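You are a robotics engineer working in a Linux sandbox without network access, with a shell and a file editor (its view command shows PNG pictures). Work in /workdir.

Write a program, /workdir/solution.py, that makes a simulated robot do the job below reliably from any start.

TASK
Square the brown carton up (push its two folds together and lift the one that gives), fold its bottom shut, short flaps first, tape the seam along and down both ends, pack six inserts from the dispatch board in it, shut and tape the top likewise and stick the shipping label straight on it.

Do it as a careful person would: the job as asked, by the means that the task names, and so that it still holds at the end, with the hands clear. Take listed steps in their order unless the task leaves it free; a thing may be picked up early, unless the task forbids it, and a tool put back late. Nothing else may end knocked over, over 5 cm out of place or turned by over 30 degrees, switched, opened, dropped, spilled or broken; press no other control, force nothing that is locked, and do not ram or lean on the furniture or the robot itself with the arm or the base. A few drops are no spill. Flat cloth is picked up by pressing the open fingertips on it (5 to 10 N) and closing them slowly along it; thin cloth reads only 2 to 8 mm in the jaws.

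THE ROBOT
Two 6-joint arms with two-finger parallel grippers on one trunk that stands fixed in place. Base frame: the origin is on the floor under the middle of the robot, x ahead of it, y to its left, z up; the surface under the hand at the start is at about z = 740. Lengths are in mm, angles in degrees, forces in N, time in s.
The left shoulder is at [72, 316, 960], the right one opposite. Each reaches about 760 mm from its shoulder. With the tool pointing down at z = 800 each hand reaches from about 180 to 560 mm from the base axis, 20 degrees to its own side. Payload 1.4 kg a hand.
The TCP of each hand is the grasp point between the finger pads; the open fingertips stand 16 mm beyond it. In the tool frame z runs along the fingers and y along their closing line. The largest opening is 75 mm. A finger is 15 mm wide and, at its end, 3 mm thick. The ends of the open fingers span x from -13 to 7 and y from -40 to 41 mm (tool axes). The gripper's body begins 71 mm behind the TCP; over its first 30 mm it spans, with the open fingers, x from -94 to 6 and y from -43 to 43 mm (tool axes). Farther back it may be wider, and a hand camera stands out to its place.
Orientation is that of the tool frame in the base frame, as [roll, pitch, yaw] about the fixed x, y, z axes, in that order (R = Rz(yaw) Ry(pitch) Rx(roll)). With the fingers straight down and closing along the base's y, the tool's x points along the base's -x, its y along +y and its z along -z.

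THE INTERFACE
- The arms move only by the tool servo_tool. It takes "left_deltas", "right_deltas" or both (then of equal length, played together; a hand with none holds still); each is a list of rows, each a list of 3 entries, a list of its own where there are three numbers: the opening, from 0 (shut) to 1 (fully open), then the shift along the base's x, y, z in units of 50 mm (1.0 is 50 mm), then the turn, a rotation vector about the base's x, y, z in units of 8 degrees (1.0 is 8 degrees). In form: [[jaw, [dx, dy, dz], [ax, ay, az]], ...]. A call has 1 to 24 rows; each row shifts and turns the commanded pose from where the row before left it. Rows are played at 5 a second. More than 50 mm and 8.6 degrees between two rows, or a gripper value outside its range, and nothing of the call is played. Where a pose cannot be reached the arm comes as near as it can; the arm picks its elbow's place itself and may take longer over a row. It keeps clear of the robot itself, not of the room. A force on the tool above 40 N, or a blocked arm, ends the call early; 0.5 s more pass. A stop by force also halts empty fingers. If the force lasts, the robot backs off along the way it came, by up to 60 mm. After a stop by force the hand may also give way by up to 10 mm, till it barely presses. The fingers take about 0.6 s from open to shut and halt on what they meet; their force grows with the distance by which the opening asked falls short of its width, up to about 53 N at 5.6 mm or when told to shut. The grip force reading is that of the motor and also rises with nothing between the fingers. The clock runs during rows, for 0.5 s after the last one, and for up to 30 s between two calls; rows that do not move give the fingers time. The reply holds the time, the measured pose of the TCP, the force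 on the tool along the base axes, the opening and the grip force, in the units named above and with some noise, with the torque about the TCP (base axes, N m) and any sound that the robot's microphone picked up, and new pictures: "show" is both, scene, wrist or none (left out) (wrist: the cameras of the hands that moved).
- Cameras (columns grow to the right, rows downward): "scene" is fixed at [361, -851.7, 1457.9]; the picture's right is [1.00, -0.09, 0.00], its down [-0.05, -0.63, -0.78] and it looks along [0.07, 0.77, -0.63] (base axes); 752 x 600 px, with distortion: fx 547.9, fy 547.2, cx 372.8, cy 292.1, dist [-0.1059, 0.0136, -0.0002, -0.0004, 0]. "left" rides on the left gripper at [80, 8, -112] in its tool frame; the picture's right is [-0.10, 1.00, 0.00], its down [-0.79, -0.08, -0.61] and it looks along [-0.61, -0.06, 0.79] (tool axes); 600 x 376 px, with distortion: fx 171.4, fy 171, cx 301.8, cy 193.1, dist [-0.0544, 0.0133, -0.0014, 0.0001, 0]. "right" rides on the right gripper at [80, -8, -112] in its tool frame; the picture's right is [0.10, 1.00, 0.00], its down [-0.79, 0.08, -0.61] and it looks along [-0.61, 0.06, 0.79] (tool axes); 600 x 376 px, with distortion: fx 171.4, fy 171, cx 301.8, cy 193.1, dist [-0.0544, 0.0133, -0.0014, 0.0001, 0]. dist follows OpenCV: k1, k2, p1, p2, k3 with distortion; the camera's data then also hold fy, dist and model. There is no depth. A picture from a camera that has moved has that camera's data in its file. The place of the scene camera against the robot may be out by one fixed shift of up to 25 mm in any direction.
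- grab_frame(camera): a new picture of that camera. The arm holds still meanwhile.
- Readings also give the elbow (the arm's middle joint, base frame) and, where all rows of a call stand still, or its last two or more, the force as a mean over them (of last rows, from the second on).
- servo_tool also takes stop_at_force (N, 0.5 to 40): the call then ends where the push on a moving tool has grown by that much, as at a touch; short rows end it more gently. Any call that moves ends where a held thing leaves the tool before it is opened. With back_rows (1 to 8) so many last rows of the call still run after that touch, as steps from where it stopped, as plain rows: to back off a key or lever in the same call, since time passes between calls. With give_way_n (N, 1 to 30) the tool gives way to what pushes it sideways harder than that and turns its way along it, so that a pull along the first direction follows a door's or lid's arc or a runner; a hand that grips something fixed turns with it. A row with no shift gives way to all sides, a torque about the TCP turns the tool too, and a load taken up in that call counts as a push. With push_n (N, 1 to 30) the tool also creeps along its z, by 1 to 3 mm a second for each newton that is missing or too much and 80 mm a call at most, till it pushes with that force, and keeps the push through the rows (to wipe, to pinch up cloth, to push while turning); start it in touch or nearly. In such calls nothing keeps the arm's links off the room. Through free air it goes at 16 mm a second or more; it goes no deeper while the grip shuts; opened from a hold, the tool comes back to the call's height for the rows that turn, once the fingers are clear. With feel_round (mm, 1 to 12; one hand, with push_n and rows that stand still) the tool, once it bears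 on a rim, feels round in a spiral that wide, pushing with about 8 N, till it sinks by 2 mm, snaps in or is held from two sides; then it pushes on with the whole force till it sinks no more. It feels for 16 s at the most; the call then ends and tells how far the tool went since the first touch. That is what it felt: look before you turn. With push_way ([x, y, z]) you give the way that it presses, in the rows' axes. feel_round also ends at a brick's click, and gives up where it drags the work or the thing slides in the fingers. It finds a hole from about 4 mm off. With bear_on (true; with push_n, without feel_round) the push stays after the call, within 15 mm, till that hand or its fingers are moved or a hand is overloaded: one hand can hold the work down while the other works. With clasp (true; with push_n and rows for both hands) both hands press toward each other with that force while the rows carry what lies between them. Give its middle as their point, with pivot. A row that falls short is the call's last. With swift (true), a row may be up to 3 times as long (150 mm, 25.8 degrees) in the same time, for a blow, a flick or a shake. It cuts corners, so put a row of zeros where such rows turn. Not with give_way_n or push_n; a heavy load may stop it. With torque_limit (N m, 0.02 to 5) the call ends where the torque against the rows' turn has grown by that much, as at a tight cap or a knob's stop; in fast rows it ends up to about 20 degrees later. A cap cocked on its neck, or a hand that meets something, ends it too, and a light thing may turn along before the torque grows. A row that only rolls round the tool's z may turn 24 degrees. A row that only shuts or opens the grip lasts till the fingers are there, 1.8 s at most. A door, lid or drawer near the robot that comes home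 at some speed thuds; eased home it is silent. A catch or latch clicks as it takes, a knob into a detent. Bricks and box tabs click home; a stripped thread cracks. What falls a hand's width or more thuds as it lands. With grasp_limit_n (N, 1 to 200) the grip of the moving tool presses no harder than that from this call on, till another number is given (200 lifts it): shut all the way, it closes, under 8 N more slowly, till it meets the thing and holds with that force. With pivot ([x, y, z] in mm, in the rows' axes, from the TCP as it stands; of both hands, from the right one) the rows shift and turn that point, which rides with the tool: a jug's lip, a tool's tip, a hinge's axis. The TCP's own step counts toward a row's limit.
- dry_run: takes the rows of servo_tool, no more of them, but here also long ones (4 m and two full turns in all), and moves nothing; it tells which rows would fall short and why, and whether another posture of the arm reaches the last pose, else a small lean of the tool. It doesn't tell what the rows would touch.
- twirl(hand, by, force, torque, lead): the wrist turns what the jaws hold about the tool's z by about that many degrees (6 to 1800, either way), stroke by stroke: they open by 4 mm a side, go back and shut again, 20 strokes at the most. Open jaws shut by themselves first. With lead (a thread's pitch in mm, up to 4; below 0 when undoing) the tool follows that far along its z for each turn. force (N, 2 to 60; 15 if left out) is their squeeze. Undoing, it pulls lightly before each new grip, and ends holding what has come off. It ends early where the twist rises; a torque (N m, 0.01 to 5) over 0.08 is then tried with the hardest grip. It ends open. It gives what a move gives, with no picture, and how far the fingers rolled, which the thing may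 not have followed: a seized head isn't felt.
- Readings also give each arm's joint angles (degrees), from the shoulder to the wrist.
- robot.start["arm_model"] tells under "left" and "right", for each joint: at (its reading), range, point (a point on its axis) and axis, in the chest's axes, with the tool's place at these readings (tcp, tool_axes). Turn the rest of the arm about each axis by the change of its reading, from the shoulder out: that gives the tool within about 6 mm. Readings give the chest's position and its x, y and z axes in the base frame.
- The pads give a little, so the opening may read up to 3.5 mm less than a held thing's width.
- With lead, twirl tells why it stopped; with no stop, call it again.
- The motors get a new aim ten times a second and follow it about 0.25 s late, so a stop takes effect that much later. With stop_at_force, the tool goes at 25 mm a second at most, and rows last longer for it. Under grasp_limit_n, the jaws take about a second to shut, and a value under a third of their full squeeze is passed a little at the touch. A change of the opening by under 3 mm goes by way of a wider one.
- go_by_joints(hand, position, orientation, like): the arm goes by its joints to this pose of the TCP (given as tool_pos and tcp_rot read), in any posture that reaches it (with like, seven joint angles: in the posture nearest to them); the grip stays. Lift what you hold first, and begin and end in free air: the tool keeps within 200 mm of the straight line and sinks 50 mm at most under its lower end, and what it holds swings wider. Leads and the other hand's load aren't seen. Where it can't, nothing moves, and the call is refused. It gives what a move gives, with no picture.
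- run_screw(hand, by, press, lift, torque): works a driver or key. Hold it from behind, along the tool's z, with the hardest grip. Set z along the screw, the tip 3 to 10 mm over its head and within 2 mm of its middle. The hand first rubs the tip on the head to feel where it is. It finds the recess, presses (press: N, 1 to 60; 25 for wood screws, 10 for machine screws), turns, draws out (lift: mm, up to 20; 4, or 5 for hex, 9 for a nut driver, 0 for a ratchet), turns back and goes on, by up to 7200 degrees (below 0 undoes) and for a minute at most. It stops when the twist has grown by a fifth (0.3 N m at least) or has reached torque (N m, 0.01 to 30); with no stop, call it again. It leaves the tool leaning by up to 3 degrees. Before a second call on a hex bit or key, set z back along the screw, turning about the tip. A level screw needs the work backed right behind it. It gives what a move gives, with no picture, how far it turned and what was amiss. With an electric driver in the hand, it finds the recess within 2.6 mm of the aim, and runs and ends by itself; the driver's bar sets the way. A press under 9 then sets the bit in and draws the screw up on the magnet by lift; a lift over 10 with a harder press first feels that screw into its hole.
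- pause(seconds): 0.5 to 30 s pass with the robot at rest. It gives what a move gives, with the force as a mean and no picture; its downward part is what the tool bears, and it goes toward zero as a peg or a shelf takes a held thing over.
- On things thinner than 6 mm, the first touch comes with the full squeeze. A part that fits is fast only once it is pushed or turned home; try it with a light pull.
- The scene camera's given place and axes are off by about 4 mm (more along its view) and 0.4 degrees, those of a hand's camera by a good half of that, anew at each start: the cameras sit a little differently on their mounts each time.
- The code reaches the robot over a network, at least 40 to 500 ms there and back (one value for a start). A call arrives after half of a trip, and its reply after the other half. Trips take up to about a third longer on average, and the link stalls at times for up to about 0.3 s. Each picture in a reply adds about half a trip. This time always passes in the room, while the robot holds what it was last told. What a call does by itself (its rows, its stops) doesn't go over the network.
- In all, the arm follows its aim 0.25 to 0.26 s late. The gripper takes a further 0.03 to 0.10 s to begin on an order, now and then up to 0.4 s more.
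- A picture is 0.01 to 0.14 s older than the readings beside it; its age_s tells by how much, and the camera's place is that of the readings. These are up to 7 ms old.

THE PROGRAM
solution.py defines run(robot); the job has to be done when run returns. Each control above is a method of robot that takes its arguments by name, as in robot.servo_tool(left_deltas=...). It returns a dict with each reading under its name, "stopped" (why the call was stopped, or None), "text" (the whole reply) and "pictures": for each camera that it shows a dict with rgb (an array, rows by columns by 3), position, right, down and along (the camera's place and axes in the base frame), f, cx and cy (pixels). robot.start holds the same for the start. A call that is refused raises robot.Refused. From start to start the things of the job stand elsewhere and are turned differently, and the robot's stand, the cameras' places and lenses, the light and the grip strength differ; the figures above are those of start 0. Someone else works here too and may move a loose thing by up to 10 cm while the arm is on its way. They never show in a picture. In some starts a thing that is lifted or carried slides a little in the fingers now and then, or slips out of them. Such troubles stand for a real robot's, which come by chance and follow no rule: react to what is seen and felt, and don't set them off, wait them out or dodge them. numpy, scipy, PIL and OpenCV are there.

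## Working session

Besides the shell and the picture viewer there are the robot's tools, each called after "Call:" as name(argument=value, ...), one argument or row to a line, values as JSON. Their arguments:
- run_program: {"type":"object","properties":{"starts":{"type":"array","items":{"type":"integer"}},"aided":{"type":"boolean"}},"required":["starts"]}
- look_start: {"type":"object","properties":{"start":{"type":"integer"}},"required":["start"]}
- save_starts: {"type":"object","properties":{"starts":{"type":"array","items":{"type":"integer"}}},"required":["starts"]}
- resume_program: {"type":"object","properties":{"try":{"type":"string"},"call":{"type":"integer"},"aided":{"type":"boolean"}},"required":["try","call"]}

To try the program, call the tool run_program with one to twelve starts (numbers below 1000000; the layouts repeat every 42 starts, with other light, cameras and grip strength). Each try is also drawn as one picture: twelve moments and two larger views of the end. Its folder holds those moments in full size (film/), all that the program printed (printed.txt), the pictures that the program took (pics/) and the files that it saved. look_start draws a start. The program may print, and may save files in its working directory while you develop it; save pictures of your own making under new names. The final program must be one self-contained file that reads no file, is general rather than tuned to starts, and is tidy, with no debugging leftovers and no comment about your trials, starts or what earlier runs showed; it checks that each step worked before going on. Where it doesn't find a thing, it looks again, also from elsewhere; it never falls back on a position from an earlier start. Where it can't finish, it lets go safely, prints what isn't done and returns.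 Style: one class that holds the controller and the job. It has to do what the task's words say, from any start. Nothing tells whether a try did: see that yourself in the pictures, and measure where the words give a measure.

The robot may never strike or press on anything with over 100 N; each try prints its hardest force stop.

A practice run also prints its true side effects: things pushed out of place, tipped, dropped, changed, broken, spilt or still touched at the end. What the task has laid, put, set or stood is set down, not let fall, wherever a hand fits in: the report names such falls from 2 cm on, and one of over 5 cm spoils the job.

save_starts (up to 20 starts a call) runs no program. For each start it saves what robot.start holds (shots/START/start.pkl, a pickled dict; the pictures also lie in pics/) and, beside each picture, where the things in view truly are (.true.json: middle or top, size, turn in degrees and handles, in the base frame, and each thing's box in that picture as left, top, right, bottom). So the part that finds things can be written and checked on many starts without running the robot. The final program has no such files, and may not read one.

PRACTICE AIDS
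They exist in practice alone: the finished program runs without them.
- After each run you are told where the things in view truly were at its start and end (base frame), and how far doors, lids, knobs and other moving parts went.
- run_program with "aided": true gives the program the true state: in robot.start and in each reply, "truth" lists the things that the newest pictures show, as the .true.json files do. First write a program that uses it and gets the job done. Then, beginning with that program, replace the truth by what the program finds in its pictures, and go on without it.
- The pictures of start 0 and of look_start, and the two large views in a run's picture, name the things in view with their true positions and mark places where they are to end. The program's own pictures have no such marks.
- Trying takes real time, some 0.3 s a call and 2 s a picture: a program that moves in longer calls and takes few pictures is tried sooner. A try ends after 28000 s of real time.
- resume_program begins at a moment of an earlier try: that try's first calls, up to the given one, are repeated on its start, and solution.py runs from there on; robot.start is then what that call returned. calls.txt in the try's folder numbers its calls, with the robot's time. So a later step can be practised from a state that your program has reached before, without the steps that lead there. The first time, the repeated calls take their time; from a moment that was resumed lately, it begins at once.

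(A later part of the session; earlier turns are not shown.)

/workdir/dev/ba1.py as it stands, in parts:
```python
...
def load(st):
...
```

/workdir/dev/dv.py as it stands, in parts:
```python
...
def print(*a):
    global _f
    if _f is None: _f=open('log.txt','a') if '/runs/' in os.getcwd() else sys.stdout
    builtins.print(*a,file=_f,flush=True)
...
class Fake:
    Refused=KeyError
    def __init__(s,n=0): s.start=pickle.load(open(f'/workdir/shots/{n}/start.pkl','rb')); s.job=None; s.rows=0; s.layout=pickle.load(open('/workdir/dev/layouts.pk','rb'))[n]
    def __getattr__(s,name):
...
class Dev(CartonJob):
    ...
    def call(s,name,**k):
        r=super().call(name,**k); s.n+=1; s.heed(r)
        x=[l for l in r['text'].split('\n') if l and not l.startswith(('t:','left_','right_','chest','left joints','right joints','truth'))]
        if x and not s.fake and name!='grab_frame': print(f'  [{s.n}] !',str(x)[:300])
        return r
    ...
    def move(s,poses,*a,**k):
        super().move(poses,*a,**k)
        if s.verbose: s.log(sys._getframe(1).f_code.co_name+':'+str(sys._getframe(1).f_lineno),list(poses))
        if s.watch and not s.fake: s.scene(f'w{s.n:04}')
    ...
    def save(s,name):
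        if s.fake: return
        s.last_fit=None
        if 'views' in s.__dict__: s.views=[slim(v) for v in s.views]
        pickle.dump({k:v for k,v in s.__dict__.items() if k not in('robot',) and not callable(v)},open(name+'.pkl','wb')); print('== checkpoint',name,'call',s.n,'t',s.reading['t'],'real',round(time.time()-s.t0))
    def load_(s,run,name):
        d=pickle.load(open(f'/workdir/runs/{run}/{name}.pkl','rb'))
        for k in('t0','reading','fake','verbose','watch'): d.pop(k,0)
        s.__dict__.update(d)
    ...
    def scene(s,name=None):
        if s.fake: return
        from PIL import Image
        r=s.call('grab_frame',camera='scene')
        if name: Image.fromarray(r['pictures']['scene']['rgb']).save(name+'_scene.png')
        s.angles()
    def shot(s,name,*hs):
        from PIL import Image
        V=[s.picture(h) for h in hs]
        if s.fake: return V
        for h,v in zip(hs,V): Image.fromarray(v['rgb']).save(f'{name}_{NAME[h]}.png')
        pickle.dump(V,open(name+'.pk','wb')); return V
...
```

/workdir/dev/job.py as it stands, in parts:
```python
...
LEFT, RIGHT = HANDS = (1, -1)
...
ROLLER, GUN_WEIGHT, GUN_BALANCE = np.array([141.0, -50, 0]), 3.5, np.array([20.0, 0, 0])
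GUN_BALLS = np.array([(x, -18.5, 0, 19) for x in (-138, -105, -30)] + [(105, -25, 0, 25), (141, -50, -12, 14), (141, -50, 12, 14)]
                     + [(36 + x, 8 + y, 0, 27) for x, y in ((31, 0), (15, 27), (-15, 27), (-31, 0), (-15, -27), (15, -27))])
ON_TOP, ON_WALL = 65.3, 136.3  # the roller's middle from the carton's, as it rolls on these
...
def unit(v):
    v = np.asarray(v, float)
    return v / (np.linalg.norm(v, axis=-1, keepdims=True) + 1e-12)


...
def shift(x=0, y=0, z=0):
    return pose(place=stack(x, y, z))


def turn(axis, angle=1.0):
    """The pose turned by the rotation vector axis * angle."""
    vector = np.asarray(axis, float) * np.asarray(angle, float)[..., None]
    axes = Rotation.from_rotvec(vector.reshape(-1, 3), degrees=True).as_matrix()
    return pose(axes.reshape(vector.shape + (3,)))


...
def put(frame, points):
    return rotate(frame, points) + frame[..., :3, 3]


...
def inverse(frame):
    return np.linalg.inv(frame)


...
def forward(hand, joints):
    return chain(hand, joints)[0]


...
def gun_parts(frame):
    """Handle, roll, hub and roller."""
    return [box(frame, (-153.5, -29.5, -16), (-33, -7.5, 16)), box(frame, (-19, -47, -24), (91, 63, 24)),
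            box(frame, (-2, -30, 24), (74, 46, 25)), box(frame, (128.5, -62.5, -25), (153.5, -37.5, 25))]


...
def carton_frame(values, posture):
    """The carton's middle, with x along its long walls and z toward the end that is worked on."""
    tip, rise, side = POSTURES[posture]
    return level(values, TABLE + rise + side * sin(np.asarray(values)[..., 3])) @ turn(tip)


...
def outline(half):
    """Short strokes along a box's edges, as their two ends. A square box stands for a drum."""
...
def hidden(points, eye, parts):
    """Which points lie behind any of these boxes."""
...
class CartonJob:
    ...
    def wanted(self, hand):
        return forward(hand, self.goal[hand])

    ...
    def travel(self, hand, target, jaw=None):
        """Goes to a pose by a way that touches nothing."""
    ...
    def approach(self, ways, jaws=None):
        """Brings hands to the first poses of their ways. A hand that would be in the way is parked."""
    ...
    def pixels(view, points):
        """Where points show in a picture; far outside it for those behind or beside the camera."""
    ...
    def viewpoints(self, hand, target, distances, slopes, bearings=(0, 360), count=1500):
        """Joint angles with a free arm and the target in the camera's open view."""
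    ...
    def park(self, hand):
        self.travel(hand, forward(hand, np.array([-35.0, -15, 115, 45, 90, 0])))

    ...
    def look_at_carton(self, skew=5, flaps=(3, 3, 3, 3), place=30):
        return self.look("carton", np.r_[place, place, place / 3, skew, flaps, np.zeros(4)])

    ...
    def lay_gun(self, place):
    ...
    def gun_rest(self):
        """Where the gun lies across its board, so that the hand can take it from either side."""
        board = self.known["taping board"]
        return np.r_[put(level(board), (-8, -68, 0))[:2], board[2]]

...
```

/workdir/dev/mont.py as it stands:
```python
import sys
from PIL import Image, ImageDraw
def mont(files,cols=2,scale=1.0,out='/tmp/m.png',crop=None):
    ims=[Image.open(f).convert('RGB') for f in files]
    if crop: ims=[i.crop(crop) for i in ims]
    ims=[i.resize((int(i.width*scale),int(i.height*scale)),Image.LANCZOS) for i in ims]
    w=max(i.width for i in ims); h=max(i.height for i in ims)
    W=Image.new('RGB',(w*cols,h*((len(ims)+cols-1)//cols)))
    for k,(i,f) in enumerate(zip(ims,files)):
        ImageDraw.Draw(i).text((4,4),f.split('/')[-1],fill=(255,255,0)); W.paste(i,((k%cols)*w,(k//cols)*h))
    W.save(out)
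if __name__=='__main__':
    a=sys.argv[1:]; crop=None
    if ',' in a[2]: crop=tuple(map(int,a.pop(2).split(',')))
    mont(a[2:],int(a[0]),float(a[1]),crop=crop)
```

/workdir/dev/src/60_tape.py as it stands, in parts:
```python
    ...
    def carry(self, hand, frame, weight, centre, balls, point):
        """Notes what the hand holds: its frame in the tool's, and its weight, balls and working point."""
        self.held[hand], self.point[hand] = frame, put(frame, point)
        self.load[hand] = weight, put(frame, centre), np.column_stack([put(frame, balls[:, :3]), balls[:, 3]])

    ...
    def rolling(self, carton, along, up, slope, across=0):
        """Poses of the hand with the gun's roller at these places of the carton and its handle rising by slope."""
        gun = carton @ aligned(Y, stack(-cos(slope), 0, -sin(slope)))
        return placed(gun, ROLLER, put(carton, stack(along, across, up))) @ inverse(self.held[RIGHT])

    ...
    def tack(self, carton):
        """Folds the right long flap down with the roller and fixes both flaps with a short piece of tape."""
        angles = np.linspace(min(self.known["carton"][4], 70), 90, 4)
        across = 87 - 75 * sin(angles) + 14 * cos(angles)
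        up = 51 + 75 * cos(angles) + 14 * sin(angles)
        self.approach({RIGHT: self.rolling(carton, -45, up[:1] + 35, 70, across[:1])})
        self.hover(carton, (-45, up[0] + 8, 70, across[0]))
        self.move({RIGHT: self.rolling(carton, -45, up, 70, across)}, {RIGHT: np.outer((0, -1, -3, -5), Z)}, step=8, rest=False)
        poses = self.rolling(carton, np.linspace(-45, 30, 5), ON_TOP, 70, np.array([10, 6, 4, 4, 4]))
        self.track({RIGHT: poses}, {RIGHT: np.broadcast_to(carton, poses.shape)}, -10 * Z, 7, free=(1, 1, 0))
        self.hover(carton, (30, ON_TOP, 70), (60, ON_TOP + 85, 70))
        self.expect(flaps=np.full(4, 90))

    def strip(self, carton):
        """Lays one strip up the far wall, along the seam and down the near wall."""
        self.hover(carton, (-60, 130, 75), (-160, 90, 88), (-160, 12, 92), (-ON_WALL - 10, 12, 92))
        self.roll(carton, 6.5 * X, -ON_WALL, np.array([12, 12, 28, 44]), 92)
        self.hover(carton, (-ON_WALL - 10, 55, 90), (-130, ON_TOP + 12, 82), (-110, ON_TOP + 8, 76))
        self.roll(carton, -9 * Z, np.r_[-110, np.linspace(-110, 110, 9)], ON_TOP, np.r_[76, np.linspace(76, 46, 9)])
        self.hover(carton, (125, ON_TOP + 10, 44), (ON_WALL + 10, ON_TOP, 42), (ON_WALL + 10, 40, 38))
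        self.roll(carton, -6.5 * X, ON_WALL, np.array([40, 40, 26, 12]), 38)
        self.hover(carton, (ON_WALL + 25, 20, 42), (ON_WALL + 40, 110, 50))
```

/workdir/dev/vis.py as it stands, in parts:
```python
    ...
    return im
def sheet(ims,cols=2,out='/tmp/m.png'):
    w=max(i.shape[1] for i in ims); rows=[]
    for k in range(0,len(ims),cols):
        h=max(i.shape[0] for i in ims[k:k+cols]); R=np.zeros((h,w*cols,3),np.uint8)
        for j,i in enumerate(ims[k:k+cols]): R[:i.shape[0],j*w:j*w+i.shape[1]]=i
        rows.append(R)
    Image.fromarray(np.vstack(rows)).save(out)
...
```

Call:
resume_program(
  try="041_start21",
  call=262,
  aided=true,
)

```text
start 21: the program ran to its end; ended at 635 s after 62 calls; force stops 0; side effects: pk carton back bottom is still touched; pk gun is still touched; picture: runs/042_start21/film.png
truly, at the start (base frame, mm): insert middle [332.0, 259.0, 765.0], turned 91.0 degrees; brown carton inside top [428.0, 14.0, 828.0], turned -116.0 degrees; insert middle [532.0, 349.0, 765.0], turned 90.0 degrees; insert middle [433.0, 263.0, 765.0], turned 92.0 degrees; insert middle [535.0, 267.0, 765.0], turned 93.0 degrees; insert middle [328.0, 341.0, 765.0], turned 93.0 degrees; insert middle [430.0, 345.0, 765.0], turned 94.0 degrees; shipping label middle [495.0, -529.0, 823.0], turned -91.0 degrees; brown carton back bottom flap middle [308.0, -117.0, 752.0], turned to 0.0 degrees (shut 90.0, open 0.0); brown carton front bottom flap middle [383.0, 36.0, 742.0], turned to 0.0 degrees (shut 90.0, open 0.0); brown carton right bottom flap middle [296.0, -150.0, 745.0], turned to -0.0 degrees (shut 90.0, open 0.0); brown carton left bottom flap middle [402.0, 65.0, 749.0], turned to 0.0 degrees (shut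 90.0, open 0.0); brown carton back wall middle [393.0, -158.0, 752.0], turned to 178.0 degrees (shut 90.0, open 0.0); dispatch board middle [436.0, 304.0, 744.0], turned 92.0 degrees; brown carton right wall middle [377.0, -190.0, 745.0], turned to 2.0 degrees (shut 90.0, open 0.0); brown carton left wall middle [483.0, 26.0, 749.0], turned to 2.0 degrees (shut 90.0, open 0.0)
truly, at the end (base frame, mm): brown carton middle [427.0, -124.0, 876.0], turned -25.0 degrees; insert middle [332.0, 259.0, 765.0], turned 91.0 degrees; brown carton inside top [464.0, -46.0, 921.0], turned -25.0 degrees; insert middle [532.0, 349.0, 765.0], turned 90.0 degrees; insert middle [433.0, 263.0, 765.0], turned 92.0 degrees; insert middle [535.0, 267.0, 765.0], turned 93.0 degrees; insert middle [328.0, 341.0, 765.0], turned 93.0 degrees; insert middle [430.0, 345.0, 765.0], turned 94.0 degrees; shipping label middle [496.0, -529.0, 823.0], turned -91.0 degrees; brown carton back bottom flap middle [488.0, -9.0, 927.0], turned to 90.3 degrees (shut 90.0, open 0.0); brown carton left bottom flap middle [395.0, -15.0, 923.0], turned to 90.0 degrees (shut 90.0, open 0.0); brown carton back wall middle [507.0, 30.0, 876.0], turned to 92.3 degrees (shut 90.0, open 0.0); blue tape gun middle [407.0, -24.0, 1179.0], turned -42.0 degrees; brown carton front bottom flap middle [442.0, -93.0, 953.0], turned to 53.3 degrees (shut 90.0, open 0.0); brown carton left wall middle [356.0, 5.0, 876.0], turned to 87.7 degrees (shut 90.0, open 0.0); brown carton right bottom flap middle [539.0, -79.0, 923.0], turned to 90.5 degrees (shut 90.0, open 0.0)
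truly, parts that move: brown carton back bottom flap turns from 90 (shut) to 0 (open) degrees: 0 at the start, -1.7 to 90.3 on the way, 90.3 at the end; brown carton front bottom flap turns from 90 (shut) to 0 (open) degrees: 0 at the start, -1.9 to 90.3 on the way, 53.3 at the end; brown carton right bottom flap turns from 90 (shut) to 0 (open) degrees: -0 at the start, -0 to 164.7 on the way, 90.5 at the end; brown carton left bottom flap turns from 90 (shut) to 0 (open) degrees: 0 at the start, 0 to 162.8 on the way, 90 at the end; brown carton back wall turns from 90 (shut) to 0 (open) degrees: 178 at the start, 91.4 to 178 on the way, 92.3 at the end; brown carton right wall turns from 90 (shut) to 0 (open) degrees: 2 at the start, 2 to 88.6 on the way, 87.7 at the end; brown carton left wall turns from 90 (shut) to 0 (open) degrees: 2 at the start, 2 to 88.6 on the way, 87.7 at the end; brown carton right top flap turns from 90 (shut) to 0 (open) degrees: 0 at the start, 0 to 0 on the way, 0 at the end
```

```bash
cd /workdir; J=0 bash dev/lg 170; ls runs/042_start21 | tr '\n' ' '
```

```text
# 042_start21
 look gun [447.5 -377.8 3.1] 0.53
 in hand [0.6 1.1 7.3 1.4 0.2 -0] 0.34 [0.8 -0.7 7.2]
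[269] want[-286 292 3] read[-283 294 -7] true[-276 219 -75] a12 o22 [451.9 -38.7 876 -205.7] bB=50 fB=50
 true [451.9 -38.7 876 -205.7] bB=50 bW=92 fB=50 lB=90 lW=88 rB=90 tilt 90
 look gun [378.1 -441.7 -85.5] 0.42
 in hand [4.8 1.5 -7.6 -0 -5.7 -0.9] 0.52 [1.2 -1.4 11.9]
[295] want[-111 549 -1] read[-111 546 -8] true[-223 520 -75] a12 o22 [451.9 -38.7 876 156.5] bB=50 fB=50
== checkpoint gun call 295 t 580.0 real 116
 choose hold the flap [35 50 12] 1.02
[299] held t=598 | l p[438.1 14.3 927.5] e[3.2 -3.3 8.9] o0 | r p[335.4 -584.5 870.3] e[-2 -2.8 5.2] o22
[300] want[-111 549 -1] read[-112 545 -7] true[-226 522 -71] a11 o22 [452.8 -36.6 876 156.5] bB=90 fB=50
== checkpoint held call 300 t 597.5 real 147
[306] want[-45 36 116] read[-45 34 107] true[-42 46 111] a71 o22 [452.8 -37.1 876 -205.9] bB=90 fB=51
[310] want[-45 12 65] read[-42 23 60] true[-38 37 64] a72 o22 [452.8 -37.1 876 -205.9] bB=90 fB=90
[312] want[-45 10 65] read[-43 20 61] true[-39 36 64] a72 o22 [452.8 -37.1 876 -205.9] bB=90 fB=90
[314] want[-26 6 65] read[-28 8 62] true[-23 25 64] a71 o22 [452.8 -37.1 876 -205.9] bB=90 fB=90
[316] want[-7 4 65] read[-10 3 62] true[-4 19 64] a71 o22 [452.8 -37.1 876 -205.9] bB=90 fB=90
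[318] want[11 4 65] read[10 2 62] true[14 19 64] a71 o22 [452.8 -37.1 876 -205.9] bB=90 fB=90
[320] want[30 4 65] read[29 2 63] true[33 20 64] a71 o22 [452.8 -37.1 876 -205.9] bB=90 fB=90
[322] want[60 -0 150] read[59 -2 155] true[65 16 158] a71 o22 [452.8 -37.1 876 -205.9] bB=90 fB=53
== checkpoint tacked call 323 t 634.6 real 235
 1322, in strip
RuntimeError: the right hand cannot reach its work
[323] died t=635 | l p[438.2 14.1 927.6] e[3.2 -3.1 8.8] o0 | r p[397.1 -17 1026] e[0.8 0.7 1.3] o22
[324] want[60 -0 150] read[61 1 149] true[65 19 152] a71 o22 [452.8 -37.1 876 -205.9] bB=90 fB=53
== checkpoint died call 324 t 634.6 real 238
a_scene.png b_scene.png c_scene.png calls.txt d_scene.png died.pkl died_scene.png film film.png g.pk g_right.png gun.pkl held.pkl log.txt look0264.pk look0288.pk pics printed.txt solution.py tacked.pkl w0305_scene.png w0309_scene.png w0311_scene.png w0313_scene.png w0315_scene.png w0317_scene.png w0319_scene.png w0321_scene.png 
```

```bash
cd /workdir; cat dev/seelook.py; cat > /tmp/t.py <<'E'
import sys; sys.path.insert(0,'/workdir/dev')
from dv import *
c=Dev(Fake(21)); c.load_('042_start21','gun'); c.fake=False
v=pickle.load(open('runs/042_start21/g.pk','rb'))[0]
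grip=v['pose']@inverse(c.mount[RIGHT]); nominal=inverse(shift(-58,-18.5,-4)@turn(Y,170)@turn(Z,180))
ims=[]
for H in (nominal,c.held[RIGHT]):
    im=cv2.resize(v['rgb'],None,fx=2,fy=2,interpolation=cv2.INTER_CUBIC); parts=gun_parts(grip@H)
    for f,h in parts:
        P=put(f,outline(h)[0]); P=P[~hidden(P,v['pose'][:3,3],parts)]
        for p in c.pixels(v,P): cv2.circle(im,tuple((2*p+.5).astype(int).tolist()),1,(0,255,0),-1)
    ims.append(im)
cv2.imwrite('/tmp/m.png',np.vstack(ims)[...,::-1])
E
python3 /tmp/t.py
```

```text
import sys,glob; sys.path.insert(0,'/workdir/dev')
from vis import *
c=Dev(Fake(0)); ims=[]
for f in sys.argv[2:]:
    d=pickle.load(open(f,'rb')); c.posture=d['posture']; parts=c.shape(d['name'])(d['got'])
    for v in d['views'][:int(sys.argv[1])]: ims.append(crop(c,v,parts,3,size=420,m=25))
sheet(ims,min(3,len(ims)))
```

View /tmp/m.png

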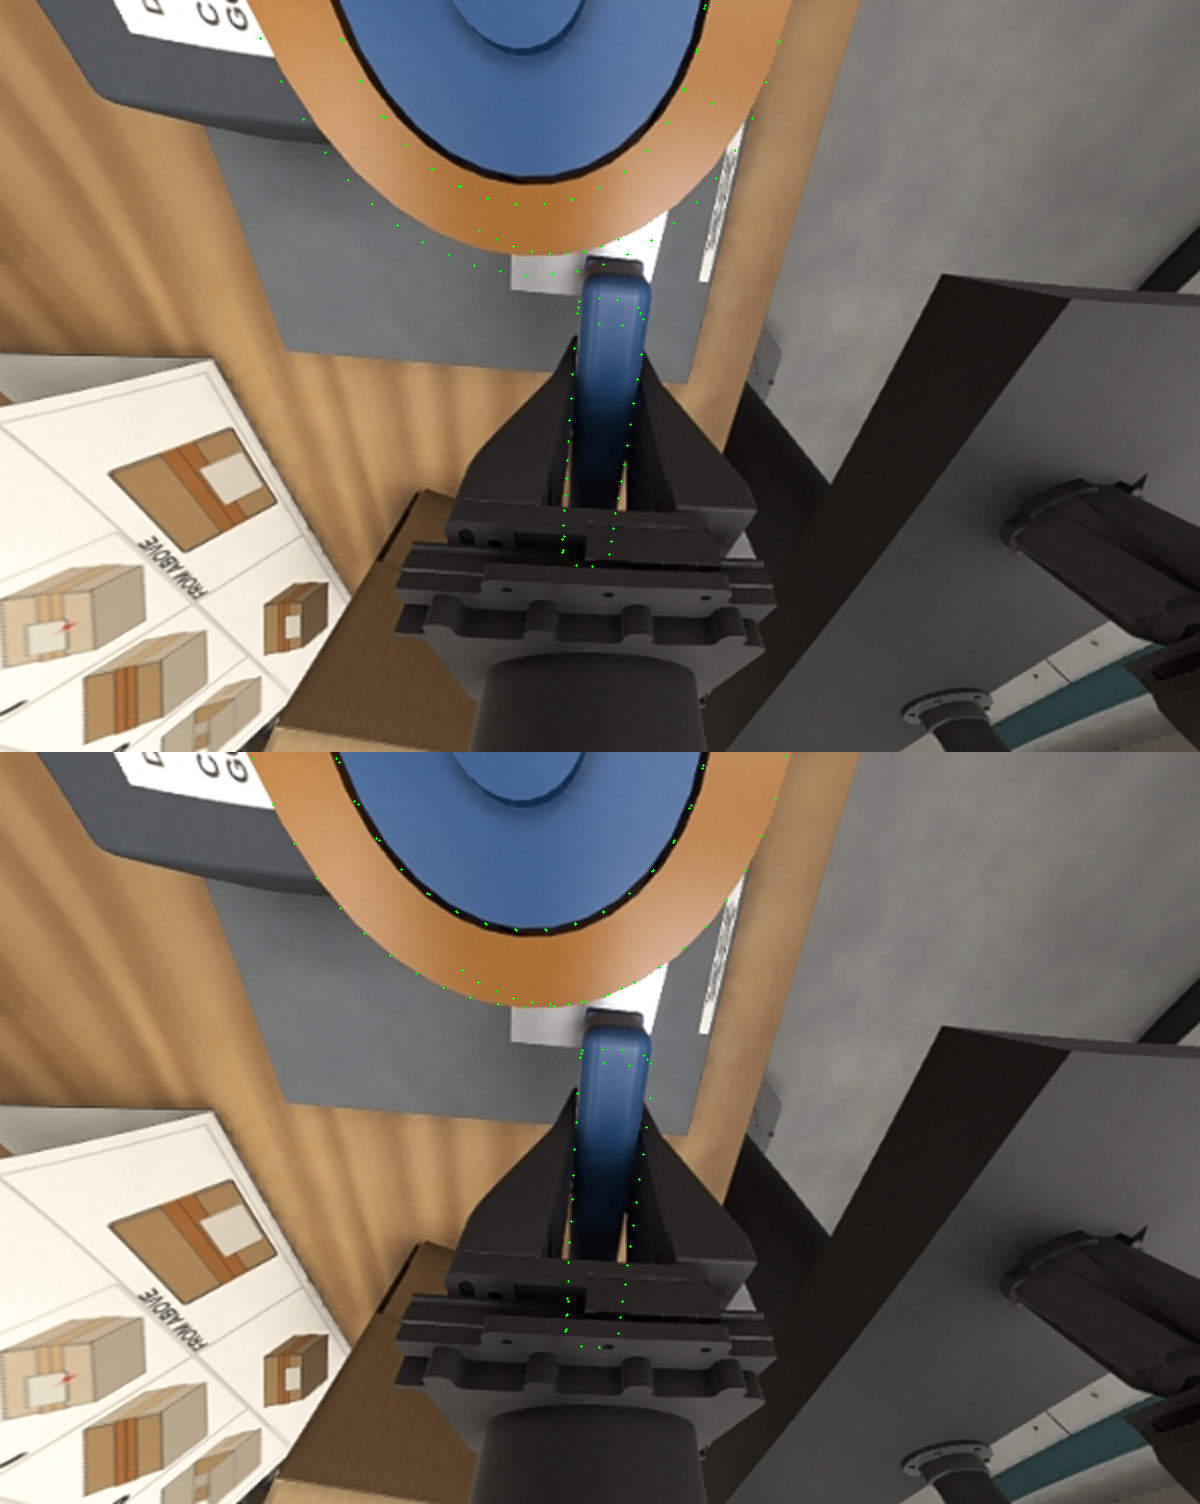

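View /workdir/runs/042_start21/w0317_scene.png

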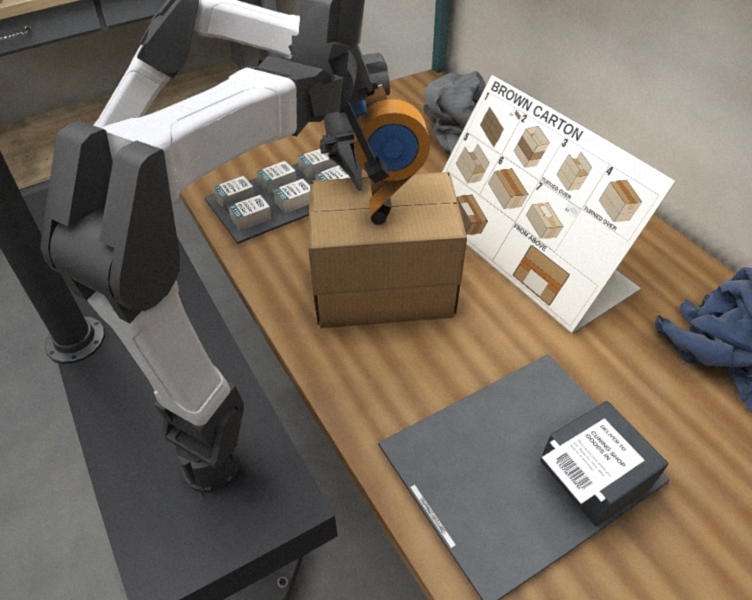

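```bash
cd /workdir; python3 - <<'E'
p='/workdir/dev/src/60_tape.py'; s=open(p).read()
s=s.replace("(60, ON_TOP + 85, 70))","(40, ON_TOP + 25, 70))").replace("(-60, 130, 75), (-160, 90, 88), (-160, 12, 92)","(-100, ON_TOP + 25, 75), (-160, ON_TOP + 10, 85), (-160, 12, 92)")
open(p,'w').write(s)
E
cat > solution.py <<'E'
import sys; sys.path.insert(0,'/workdir/dev')
from dv import *
@guarded
def run(c):
    c.load_('042_start21','held')
    c.carry(RIGHT,shift(3,0,-5)@inverse(shift(-58,-18.5,-4)@turn(Y,170)@turn(Z,180)),GUN_WEIGHT,GUN_BALANCE,GUN_BALLS,ROLLER)
    C=carton_frame(c.known['carton'],c.posture)
    c.approach({RIGHT:c.rolling(C,-45,np.array([135]),65,30)}); c.scene('h'); c.shot('h',LEFT,RIGHT); c.save('hover')
    c.watch=True
    c.tack(C); c.shot('k',LEFT,RIGHT); c.save('tacked'); c.strip(C); c.save('taped'); c.shot('t',LEFT)
E
bash dev/build
```

```text
(no output)
```

Call:
resume_program(
  try="042_start21",
  call=300,
  aided=true,
)

```text
start 21: the program ran to its end; ended at 719 s after 94 calls; force stops 0; side effects: pk carton back bottom is still touched; pk gun is still touched; picture: runs/043_start21/film.png
truly, at the start (base frame, mm): insert middle [332.0, 259.0, 765.0], turned 91.0 degrees; brown carton inside top [428.0, 14.0, 828.0], turned -116.0 degrees; insert middle [532.0, 349.0, 765.0], turned 90.0 degrees; insert middle [433.0, 263.0, 765.0], turned 92.0 degrees; insert middle [535.0, 267.0, 765.0], turned 93.0 degrees; insert middle [328.0, 341.0, 765.0], turned 93.0 degrees; insert middle [430.0, 345.0, 765.0], turned 94.0 degrees; shipping label middle [495.0, -529.0, 823.0], turned -91.0 degrees; brown carton back bottom flap middle [308.0, -117.0, 752.0], turned to 0.0 degrees (shut 90.0, open 0.0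); brown carton front bottom flap middle [383.0, 36.0, 742.0], turned to 0.0 degrees (shut 90.0, open 0.0); brown carton right bottom flap middle [296.0, -150.0, 745.0], turned to -0.0 degrees (shut 90.0, open 0.0); brown carton left bottom flap middle [402.0, 65.0, 749.0], turned to 0.0 degrees (shut 90.0, open 0.0); brown carton back wall middle [393.0, -158.0, 752.0], turned to 178.0 degrees (shut 90.0, open 0.0); dispatch board middle [436.0, 304.0, 744.0], turned 92.0 degrees; brown carton right wall middle [377.0, -190.0, 745.0], turned to 2.0 degrees (shut 90.0, open 0.0); brown carton left wall middle [483.0, 26.0, 749.0], turned to 2.0 degrees (shut 90.0, open 0.0)
truly, at the end (base frame, mm): brown carton middle [435.0, -127.0, 876.0], turned -23.0 degrees; insert middle [332.0, 259.0, 765.0], turned 91.0 degrees; brown carton inside top [469.0, -47.0, 921.0], turned -23.0 degrees; insert middle [532.0, 349.0, 765.0], turned 90.0 degrees; insert middle [433.0, 263.0, 765.0], turned 92.0 degrees; insert middle [535.0, 267.0, 765.0], turned 93.0 degrees; insert middle [328.0, 341.0, 765.0], turned 93.0 degrees; insert middle [430.0, 345.0, 765.0], turned 94.0 degrees; shipping label middle [496.0, -529.0, 823.0], turned -91.0 degrees; brown carton back bottom flap middle [492.0, -9.0, 927.0], turned to 90.3 degrees (shut 90.0, open 0.0); brown carton left bottom flap middle [399.0, -18.0, 923.0], turned to 90.1 degrees (shut 90.0, open 0.0); brown carton back wall middle [509.0, 30.0, 876.0], turned to 92.2 degrees (shut 90.0, open 0.0); blue tape gun middle [257.0, 52.0, 1126.0], turned -25.0 degrees; brown carton front bottom flap middle [452.0, -87.0, 927.0], turned to 90.0 degrees (shut 90.0, open 0.0); brown carton left wall middle [360.0, 0.0, 876.0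], turned to 87.7 degrees (shut 90.0, open 0.0); brown carton right bottom flap middle [545.0, -78.0, 923.0], turned to 90.5 degrees (shut 90.0, open 0.0)
truly, parts that move: brown carton back bottom flap turns from 90 (shut) to 0 (open) degrees: 0 at the start, 0 to 90.3 on the way, 90.3 at the end; brown carton front bottom flap turns from 90 (shut) to 0 (open) degrees: 0 at the start, 0 to 90.3 on the way, 90 at the end; brown carton right bottom flap turns from 90 (shut) to 0 (open) degrees: -0 at the start, -0 to 90.5 on the way, 90.5 at the end; brown carton left bottom flap turns from 90 (shut) to 0 (open) degrees: 0 at the start, 0 to 90.1 on the way, 90.1 at the end; brown carton back wall turns from 90 (shut) to 0 (open) degrees: 178 at the start, 92.2 to 178 on the way, 92.2 at the end; brown carton right wall turns from 90 (shut) to 0 (open) degrees: 2 at the start, 2 to 87.7 on the way, 87.7 at the end; brown carton left wall turns from 90 (shut) to 0 (open) degrees: 2 at the start, 2 to 87.8 on the way, 87.7 at the end; brown carton front top flap turns from 90 (shut) to 0 (open) degrees: 0.3 at the start, 0.3 to 1.1 on the way, 1.1 at the end
```

```bash
cd /workdir; J=0 bash dev/lg 130 | sed 's/\[4[0-9.]* -[0-9.]* 876 [-0-9.]*\]//'; python3 dev/mont.py 2 1 runs/043_start21/{h_left,k_left,t_left,h_right}.png
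```

```text
# 043_start21
[305] want[-45 30 135] read[-45 31 133] true[-44 26 137] a65 o22  bB=90 fB=50
== checkpoint hover call 307 t 608.4 real 27
[313] want[-45 36 116] read[-46 35 113] true[-43 28 116] a71 o22  bB=90 fB=52
[316] want[-45 12 65] read[-40 18 61] true[-38 14 64] a71 o22  bB=90 fB=90
[318] want[-45 10 65] read[-42 15 61] true[-37 14 63] a72 o22  bB=90 fB=90
 [319] ! ['heard: rip']
[320] want[-26 6 65] read[-32 11 62] true[-31 10 64] a70 o22  bB=90 fB=90
 [321] ! ['heard: rip']
[322] want[-7 4 65] read[-13 7 63] true[-10 6 63] a70 o22  bB=90 fB=90
 [323] ! ['heard: rip']
[324] want[11 4 65] read[9 4 63] true[15 4 63] a71 o22  bB=90 fB=90
 [325] ! ['heard: rip']
[326] want[30 4 65] read[28 3 63] true[30 3 64] a70 o22  bB=90 fB=90
[328] want[40 -0 90] read[36 1 90] true[40 1 93] a70 o22  bB=90 fB=90
== checkpoint tacked call 333 t 643.2 real 106
 [334] ! ['heard: snap']
[335] want[-146 -0 12] read[-146 1 2] true[-143 1 6] a94 o22  bB=90 fB=90
[338] want[-136 -0 12] read[-136 1 13] true[-134 -0 16] a93 o22  bB=90 fB=90
 [339] ! ['heard: rip']
[340] want[-136 -0 12] read[-141 -0 12] true[-136 -1 15] a92 o22  bB=90 fB=90
[342] want[-136 -0 12] read[-140 -0 12] true[-133 0 15] a93 o22  bB=90 fB=90
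 [343] ! ['heard: rip']
[344] want[-136 -0 28] read[-136 1 31] true[-136 -4 34] a93 o22 [447.3 -36.3 876.5 155.3] bB=90 fB=90
 [345] ! ['heard: rip']
[346] want[-136 -0 44] read[-55 4 64] true[-30 -4 68] a108 o22  bB=90 fB=90
 [347] ! ['heard: rip']
[348] want[-136 -0 44] read[-122 -2 60] true[-128 -14 64] a93 o22  bB=90 fB=90
[350] want[-110 -0 73] read[-107 -0 76] true[-113 -18 81] a76 o22  bB=90 fB=90
[353] want[-110 -0 65] read[-109 1 64] true[-115 -19 67] a76 o22  bB=90 fB=90
 [354] ! ['heard: rip']
[355] want[-110 -0 65] read[-111 -1 62] true[-114 -16 64] a76 o22  bB=90 fB=90
[357] want[-110 -0 65] read[-111 -1 62] true[-114 -17 64] a76 o22  bB=90 fB=90
 [358] ! ['heard: rip']
[359] want[-82 -0 65] read[-77 6 62] true[-81 -7 65] a73 o22  bB=90 fB=90
 [360] ! ['heard: rip']
[361] want[-55 -0 65] read[-52 6 62] true[-58 -5 64] a69 o22  bB=90 fB=90
 [362] ! ['heard: rip']
[363] want[-27 -0 65] read[-21 3 62] true[-26 -7 64] a65 o22  bB=90 fB=90
 [364] ! ['heard: rip']
[365] want[0 -0 65] read[3 -0 62] true[-2 -8 64] a60 o22  bB=90 fB=90
 [366] ! ['heard: rip']
[367] want[28 -0 65] read[32 -4 63] true[28 -9 63] a57 o22  bB=90 fB=90
 [368] ! ['heard: rip']
[369] want[55 -0 65] read[58 -2 63] true[53 -5 63] a53 o22  bB=90 fB=90
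 [370] ! ['heard: rip']
[371] want[83 -0 65] read[84 -1 63] true[79 -1 63] a50 o22  bB=90 fB=90
 [372] ! ['heard: rip']
[373] want[110 -0 65] read[109 -1 63] true[101 -0 64] a45 o22  bB=90 fB=90
[375] want[110 -0 65] read[109 2 62] true[103 1 63] a45 o22  bB=90 fB=90
[377] want[146 -0 40] read[147 1 41] true[141 1 42] a39 o22  bB=90 fB=90
 [378] ! ['heard: rip']
[379] want[136 -0 40] read[143 -3 43] true[140 -2 43] a39 o22  bB=90 fB=90
[381] want[136 -0 40] read[133 -1 44] true[138 1 46] a37 o22  bB=90 fB=90
[383] want[136 -0 40] read[131 -0 45] true[138 1 46] a37 o22  bB=90 fB=90
 [384] ! ['heard: rip']
[385] want[136 -0 26] read[131 1 29] true[136 -1 31] a36 o22  bB=90 fB=90
[387] want[136 -0 12] read[131 3 14] true[137 0 15] a36 o22  bB=90 fB=90
[389] want[136 -0 12] read[130 2 15] true[139 -1 13] a37 o22  bB=90 fB=90
 [390] ! ['heard: snap']
[391] want[176 -0 110] read[178 -3 115] true[189 -4 114] a51 o22  bB=90 fB=90
== checkpoint taped call 393 t 718.4 real 299
```

View /tmp/m.png

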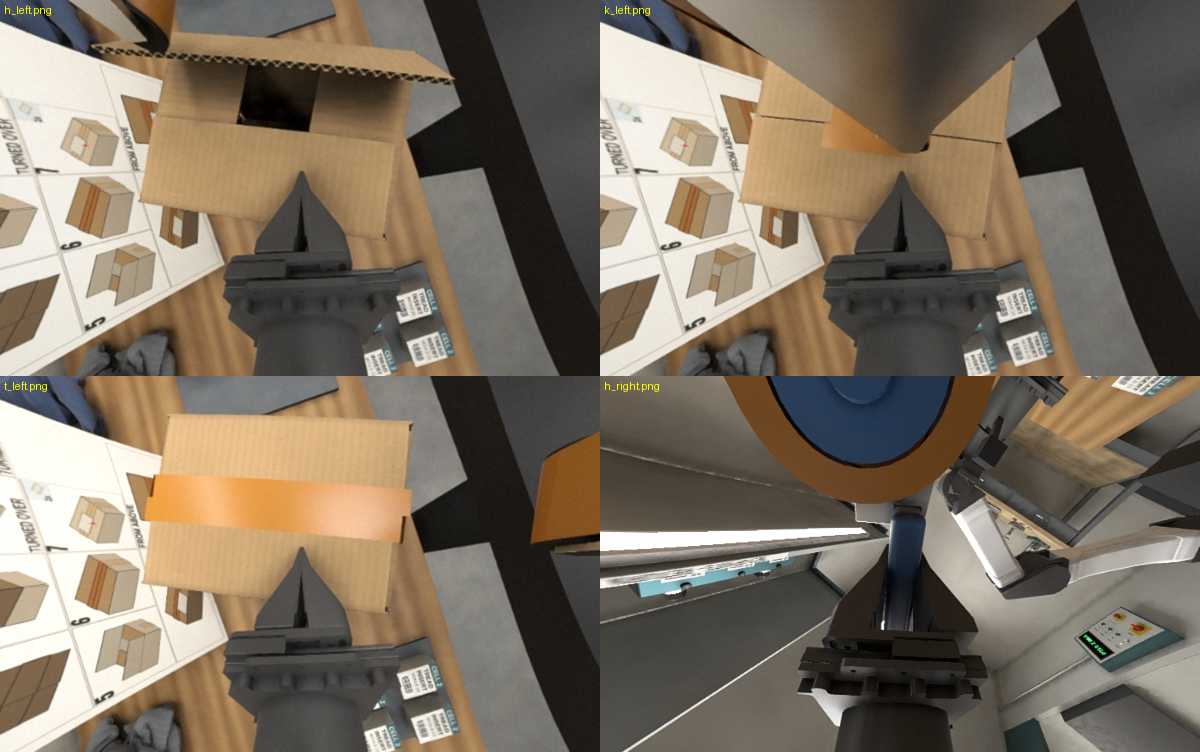

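View /workdir/runs/043_start21/film.png

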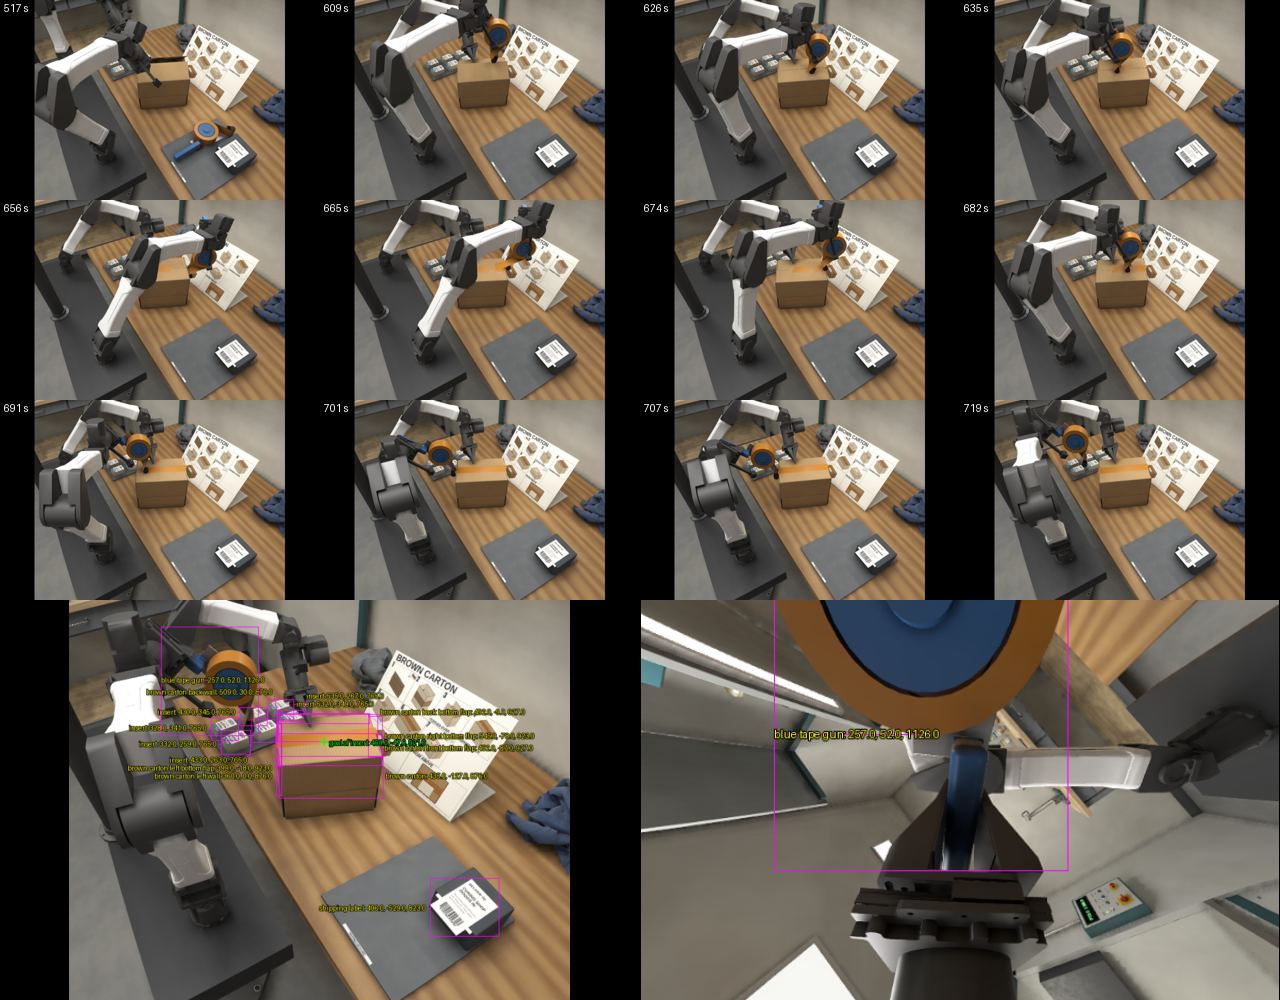

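```bash
cd /workdir; cat > solution.py <<'E'
import sys; sys.path.insert(0,'/workdir/dev')
from dv import *
@guarded
def run(c):
    if c.fake: c.load_('043_start21','taped'); c.fake=True; c.call('pause')
    else: c.load_('043_start21','taped')
    C=carton_frame(c.known['carton'],c.posture)
    c.shot('q',RIGHT)
    c.move({LEFT:[c.wanted(LEFT),shift(z=50)@c.wanted(LEFT)]}); c.park(LEFT)
    c.lay_gun(c.gun_rest()); c.scene('a')
    for h,s in ((LEFT,1),(RIGHT,-1),(RIGHT,1),(LEFT,-1)):
        o=c.viewpoints(h,put(C,(s*122,0,20)),(130,280),(20,75),c.known['carton'][2]+90-90*s+np.array([-65,65]),4000)
        if len(o):
            e=put(inverse(C),(forward(h,o)@c.mount[h])[:,:3,3])-(s*122,0,20); i=(s*unit(e)[:,0]).argmax(); print(h,s,len(o),e[i])
            c.travel(h,forward(h,o[i]),0); c.shot(f'e{h}{s}',h); c.park(h)
    c.look_at_carton(); c.save('bottom')
E
bash dev/fake 21
```

```text
1 1 1062 [183.9   4.9  73.1]
-1 -1 1 [-99.3 210.3  95.3]
-1 1 512 [197.6  35.8 117.8]
   look carton [452.9 -40.5 156.2  88.6  90.   90.   90.   90.    0.    0.    0.    0. ] 0.6
```

Call:
resume_program(
  try="043_start21",
  call=393,
  aided=false,
)

```text
start 21: the program ran to its end; ended at 753 s after 16 calls; force stops 1, the hardest at 40 N; side effects: pk tools is still touched; picture: runs/044_start21/film.png
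truly, at the start (base frame, mm): insert middle [332.0, 259.0, 765.0], turned 91.0 degrees; brown carton inside top [428.0, 14.0, 828.0], turned -116.0 degrees; insert middle [532.0, 349.0, 765.0], turned 90.0 degrees; insert middle [433.0, 263.0, 765.0], turned 92.0 degrees; insert middle [535.0, 267.0, 765.0], turned 93.0 degrees; insert middle [328.0, 341.0, 765.0], turned 93.0 degrees; insert middle [430.0, 345.0, 765.0], turned 94.0 degrees; shipping label middle [495.0, -529.0, 823.0], turned -91.0 degrees; brown carton back bottom flap middle [308.0, -117.0, 752.0], turned to 0.0 degrees (shut 90.0, open 0.0); brown carton front bottom flap middle [383.0, 36.0, 742.0], turned to 0.0 degrees (shut 90.0, open 0.0); brown carton right bottom flap middle [296.0, -150.0, 745.0], turned to -0.0 degrees (shut 90.0, open 0.0); brown carton left bottom flap middle [402.0, 65.0, 749.0], turned to 0.0 degrees (shut 90.0, open 0.0); brown carton back wall middle [393.0, -158.0, 752.0], turned to 178.0 degrees (shut 90.0, open 0.0); dispatch board middle [436.0, 304.0, 744.0], turned 92.0 degrees; brown carton right wall middle [377.0, -190.0, 745.0], turned to 2.0 degrees (shut 90.0, open 0.0); brown carton left wall middle [483.0, 26.0, 749.0], turned to 2.0 degrees (shut 90.0, open 0.0)
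truly, at the end (base frame, mm): brown carton middle [432.0, -126.0, 876.0], turned -24.0 degrees; insert middle [332.0, 259.0, 765.0], turned 91.0 degrees; brown carton inside top [467.0, -47.0, 921.0], turned -24.0 degrees; insert middle [532.0, 349.0, 765.0], turned 90.0 degrees; insert middle [433.0, 263.0, 765.0], turned 92.0 degrees; insert middle [328.0, 341.0, 765.0], turned 93.0 degrees; insert middle [430.0, 345.0, 765.0], turned 94.0 degrees; shipping label middle [496.0, -530.0, 823.0], turned -91.0 degrees; blue tape gun middle [374.0, -461.0, 777.0], turned -84.0 degrees; taping board middle [452.0, -459.0, 744.0], turned -91.0 degrees; label feeder middle [522.0, -530.0, 785.0], turned -91.0 degrees; brown carton front top flap middle [433.0, -126.0, 783.0], turned to 0.8 degrees (shut 90.0, open 0.0); dispatch board middle [436.0, 304.0, 744.0], turned 92.0 degrees; brown carton front bottom flap middle [450.0, -87.0, 927.0], turned to 90.1 degrees (shut 90.0, open 0.0); brown carton right top flap middle [582.0, -98.0, 787.0], turned to 0.0 degrees (shut 90.0, open 0.0); brown carton right wall middle [582.0, -97.0, 876.0], turned to 87.7 degrees (shut 90.0, open 0.0)
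truly, parts that move: brown carton back bottom flap turns from 90 (shut) to 0 (open) degrees: 0 at the start, 0 to 90.3 on the way, 90.3 at the end; brown carton front bottom flap turns from 90 (shut) to 0 (open) degrees: 0 at the start, 0 to 90.3 on the way, 90.1 at the end; brown carton right bottom flap turns from 90 (shut) to 0 (open) degrees: -0 at the start, -0 to 90.5 on the way, 90.5 at the end; brown carton left bottom flap turns from 90 (shut) to 0 (open) degrees: 0 at the start, 0 to 90.1 on the way, 90.1 at the end; brown carton back wall turns from 90 (shut) to 0 (open) degrees: 178 at the start, 92.3 to 178 on the way, 92.3 at the end; brown carton right wall turns from 90 (shut) to 0 (open) degrees: 2 at the start, 2 to 87.7 on the way, 87.7 at the end; brown carton left wall turns from 90 (shut) to 0 (open) degrees: 2 at the start, 2 to 87.7 on the way, 87.7 at the end; brown carton left top flap turns from 90 (shut) to 0 (open) degrees: 0.9 at the start, 0.8 to 0.9 on the way, 0.8 at the end
```

```bash
cd /workdir; J=0 bash dev/lg 130 ; python3 dev/mont.py 2 1 runs/044_start21/{e*,q*}.png
```

```text
# 044_start21
 [408] ! ['stops so far: 1, the hardest at 40 N', 'stopped in row 1 (right hand): the force on the tool passed its limit at 40 N (
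.release(RIGHT, 0.8)
RuntimeError: the arm was stopped: stopped in row 1 (right hand): the force on the tool passed its limit at 40 N (the readings are
[408] died t=752 | l p[318.4 480.9 995.6] e[0 0 0] o0 | r p[348.1 -385.6 747.3] e[0 0 0] o51
 true [457.9 -38.5 876 -203.7] bB=90 bW=92 fB=90 lB=90 lW=88 rB=90 tilt 90
== checkpoint died call 409 t 752.3 real 72Traceback (most recent call last):
  File "/workdir/dev/mont.py", line 15, in <module>
    mont(a[2:],int(a[0]),float(a[1]),crop=crop)
    ~~~~^^^^^^^^^^^^^^^^^^^^^^^^^^^^^^^^^^^^^^^
  File "/workdir/dev/mont.py", line 4, in mont
    ims=[Image.open(f).convert('RGB') for f in files]
         ~~~~~~~~~~^^^
    fp = builtins.open(filename, "rb")
FileNotFoundError: [Errno 2] No such file or directory: 'runs/044_start21/e*.png'
```

View /tmp/m.png

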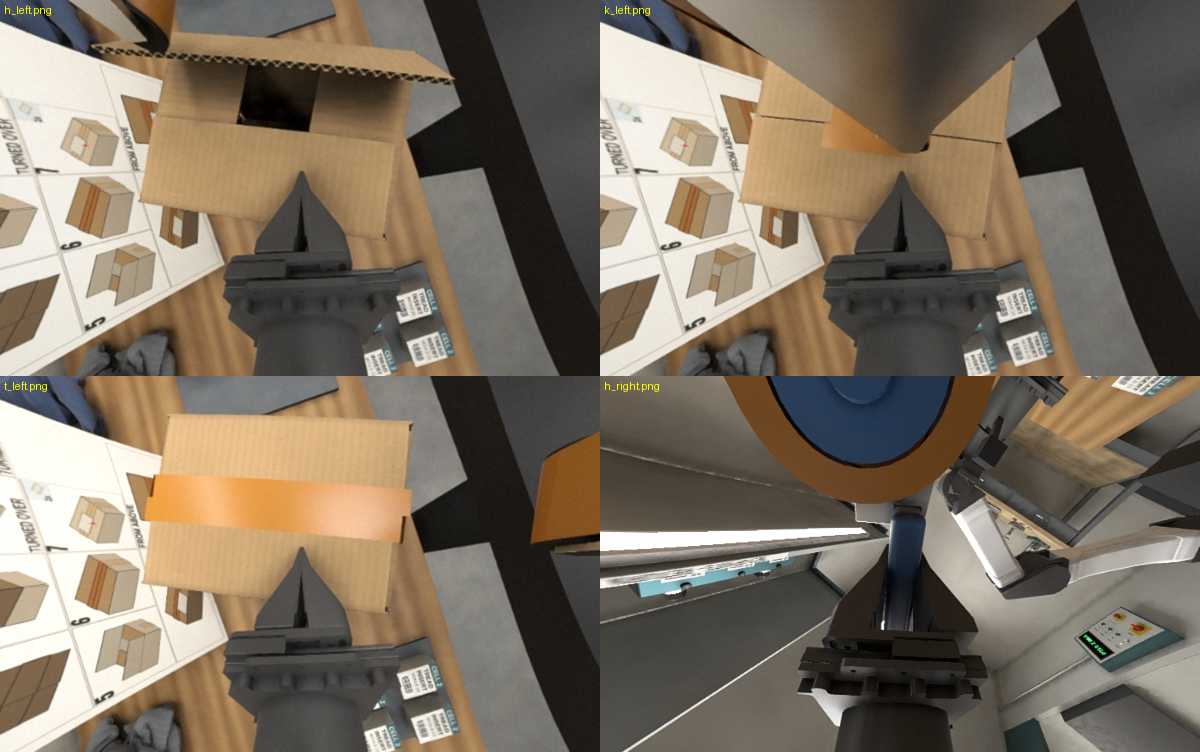

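```bash
cd /workdir; tail -8 runs/044_start21/calls.txt | cut -c1-300; python3 - <<'E'
import sys; sys.path.insert(0,'/workdir/dev')
from dv import *
d=pickle.load(open('runs/044_start21/died.pkl','rb')); r=d['reading']
for k in r:
    if k.startswith('right'): print(k,r[k])
print(d['held'])
E
grep -a "408" runs/044_start21/log.txt | head -2; python3 dev/mont.py 2 1 runs/044_start21/{died_scene,q_right}.png
```

```text
402 743.3 s servo_tool
403 744.8 s servo_tool
404 746.2 s servo_tool
405 747.8 s servo_tool
406 749.6 s servo_tool
407 751.0 s servo_tool
408 752.3 s servo_tool
409 752.7 s grab_frame
right_tool_pos [357.2, -393.3, 766.4]
right_tcp_rot [178.4, -10.6, -87.3]
right_ft_force [-1.7, 1.5, 1.5]
right_torque [0.04, 0.0, 0.0]
right_opening 50.8
right_grip_force 0.0
right_joint angles [-3.7, 27.8, 0.0, 127.6, 25.0, 100.7, -96.2]
right_elbow [202.9, -308.8, 1193.9]
right joints allow a turn about the tool's z of [220.0, -20.0]
right_mean force [-3.05, 4.96, 23.21]
{-1: array([[  1. ,   0. ,   0.2,  60.8],
       [  0. ,  -1. ,   0. , -18.5],
       [  0.2,  -0. ,  -1. ,   1.1],
       [  0. ,   0. ,   0. ,   1. ]])}
  [408] ! ['stops so far: 1, the hardest at 40 N', 'stopped in row 1 (right hand): the force on the tool passed its limit at 40 N (the readings are from after the stop); the commanded pose is now the measured one']
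[408] died t=752 | l p[318.4 480.9 995.6] e[0. 0. 0.] F[0. 0. 0.] o0 | r p[ 348.1 -385.6  747.3] e[0. 0. 0.] F[0. 0. 0.] o51
```

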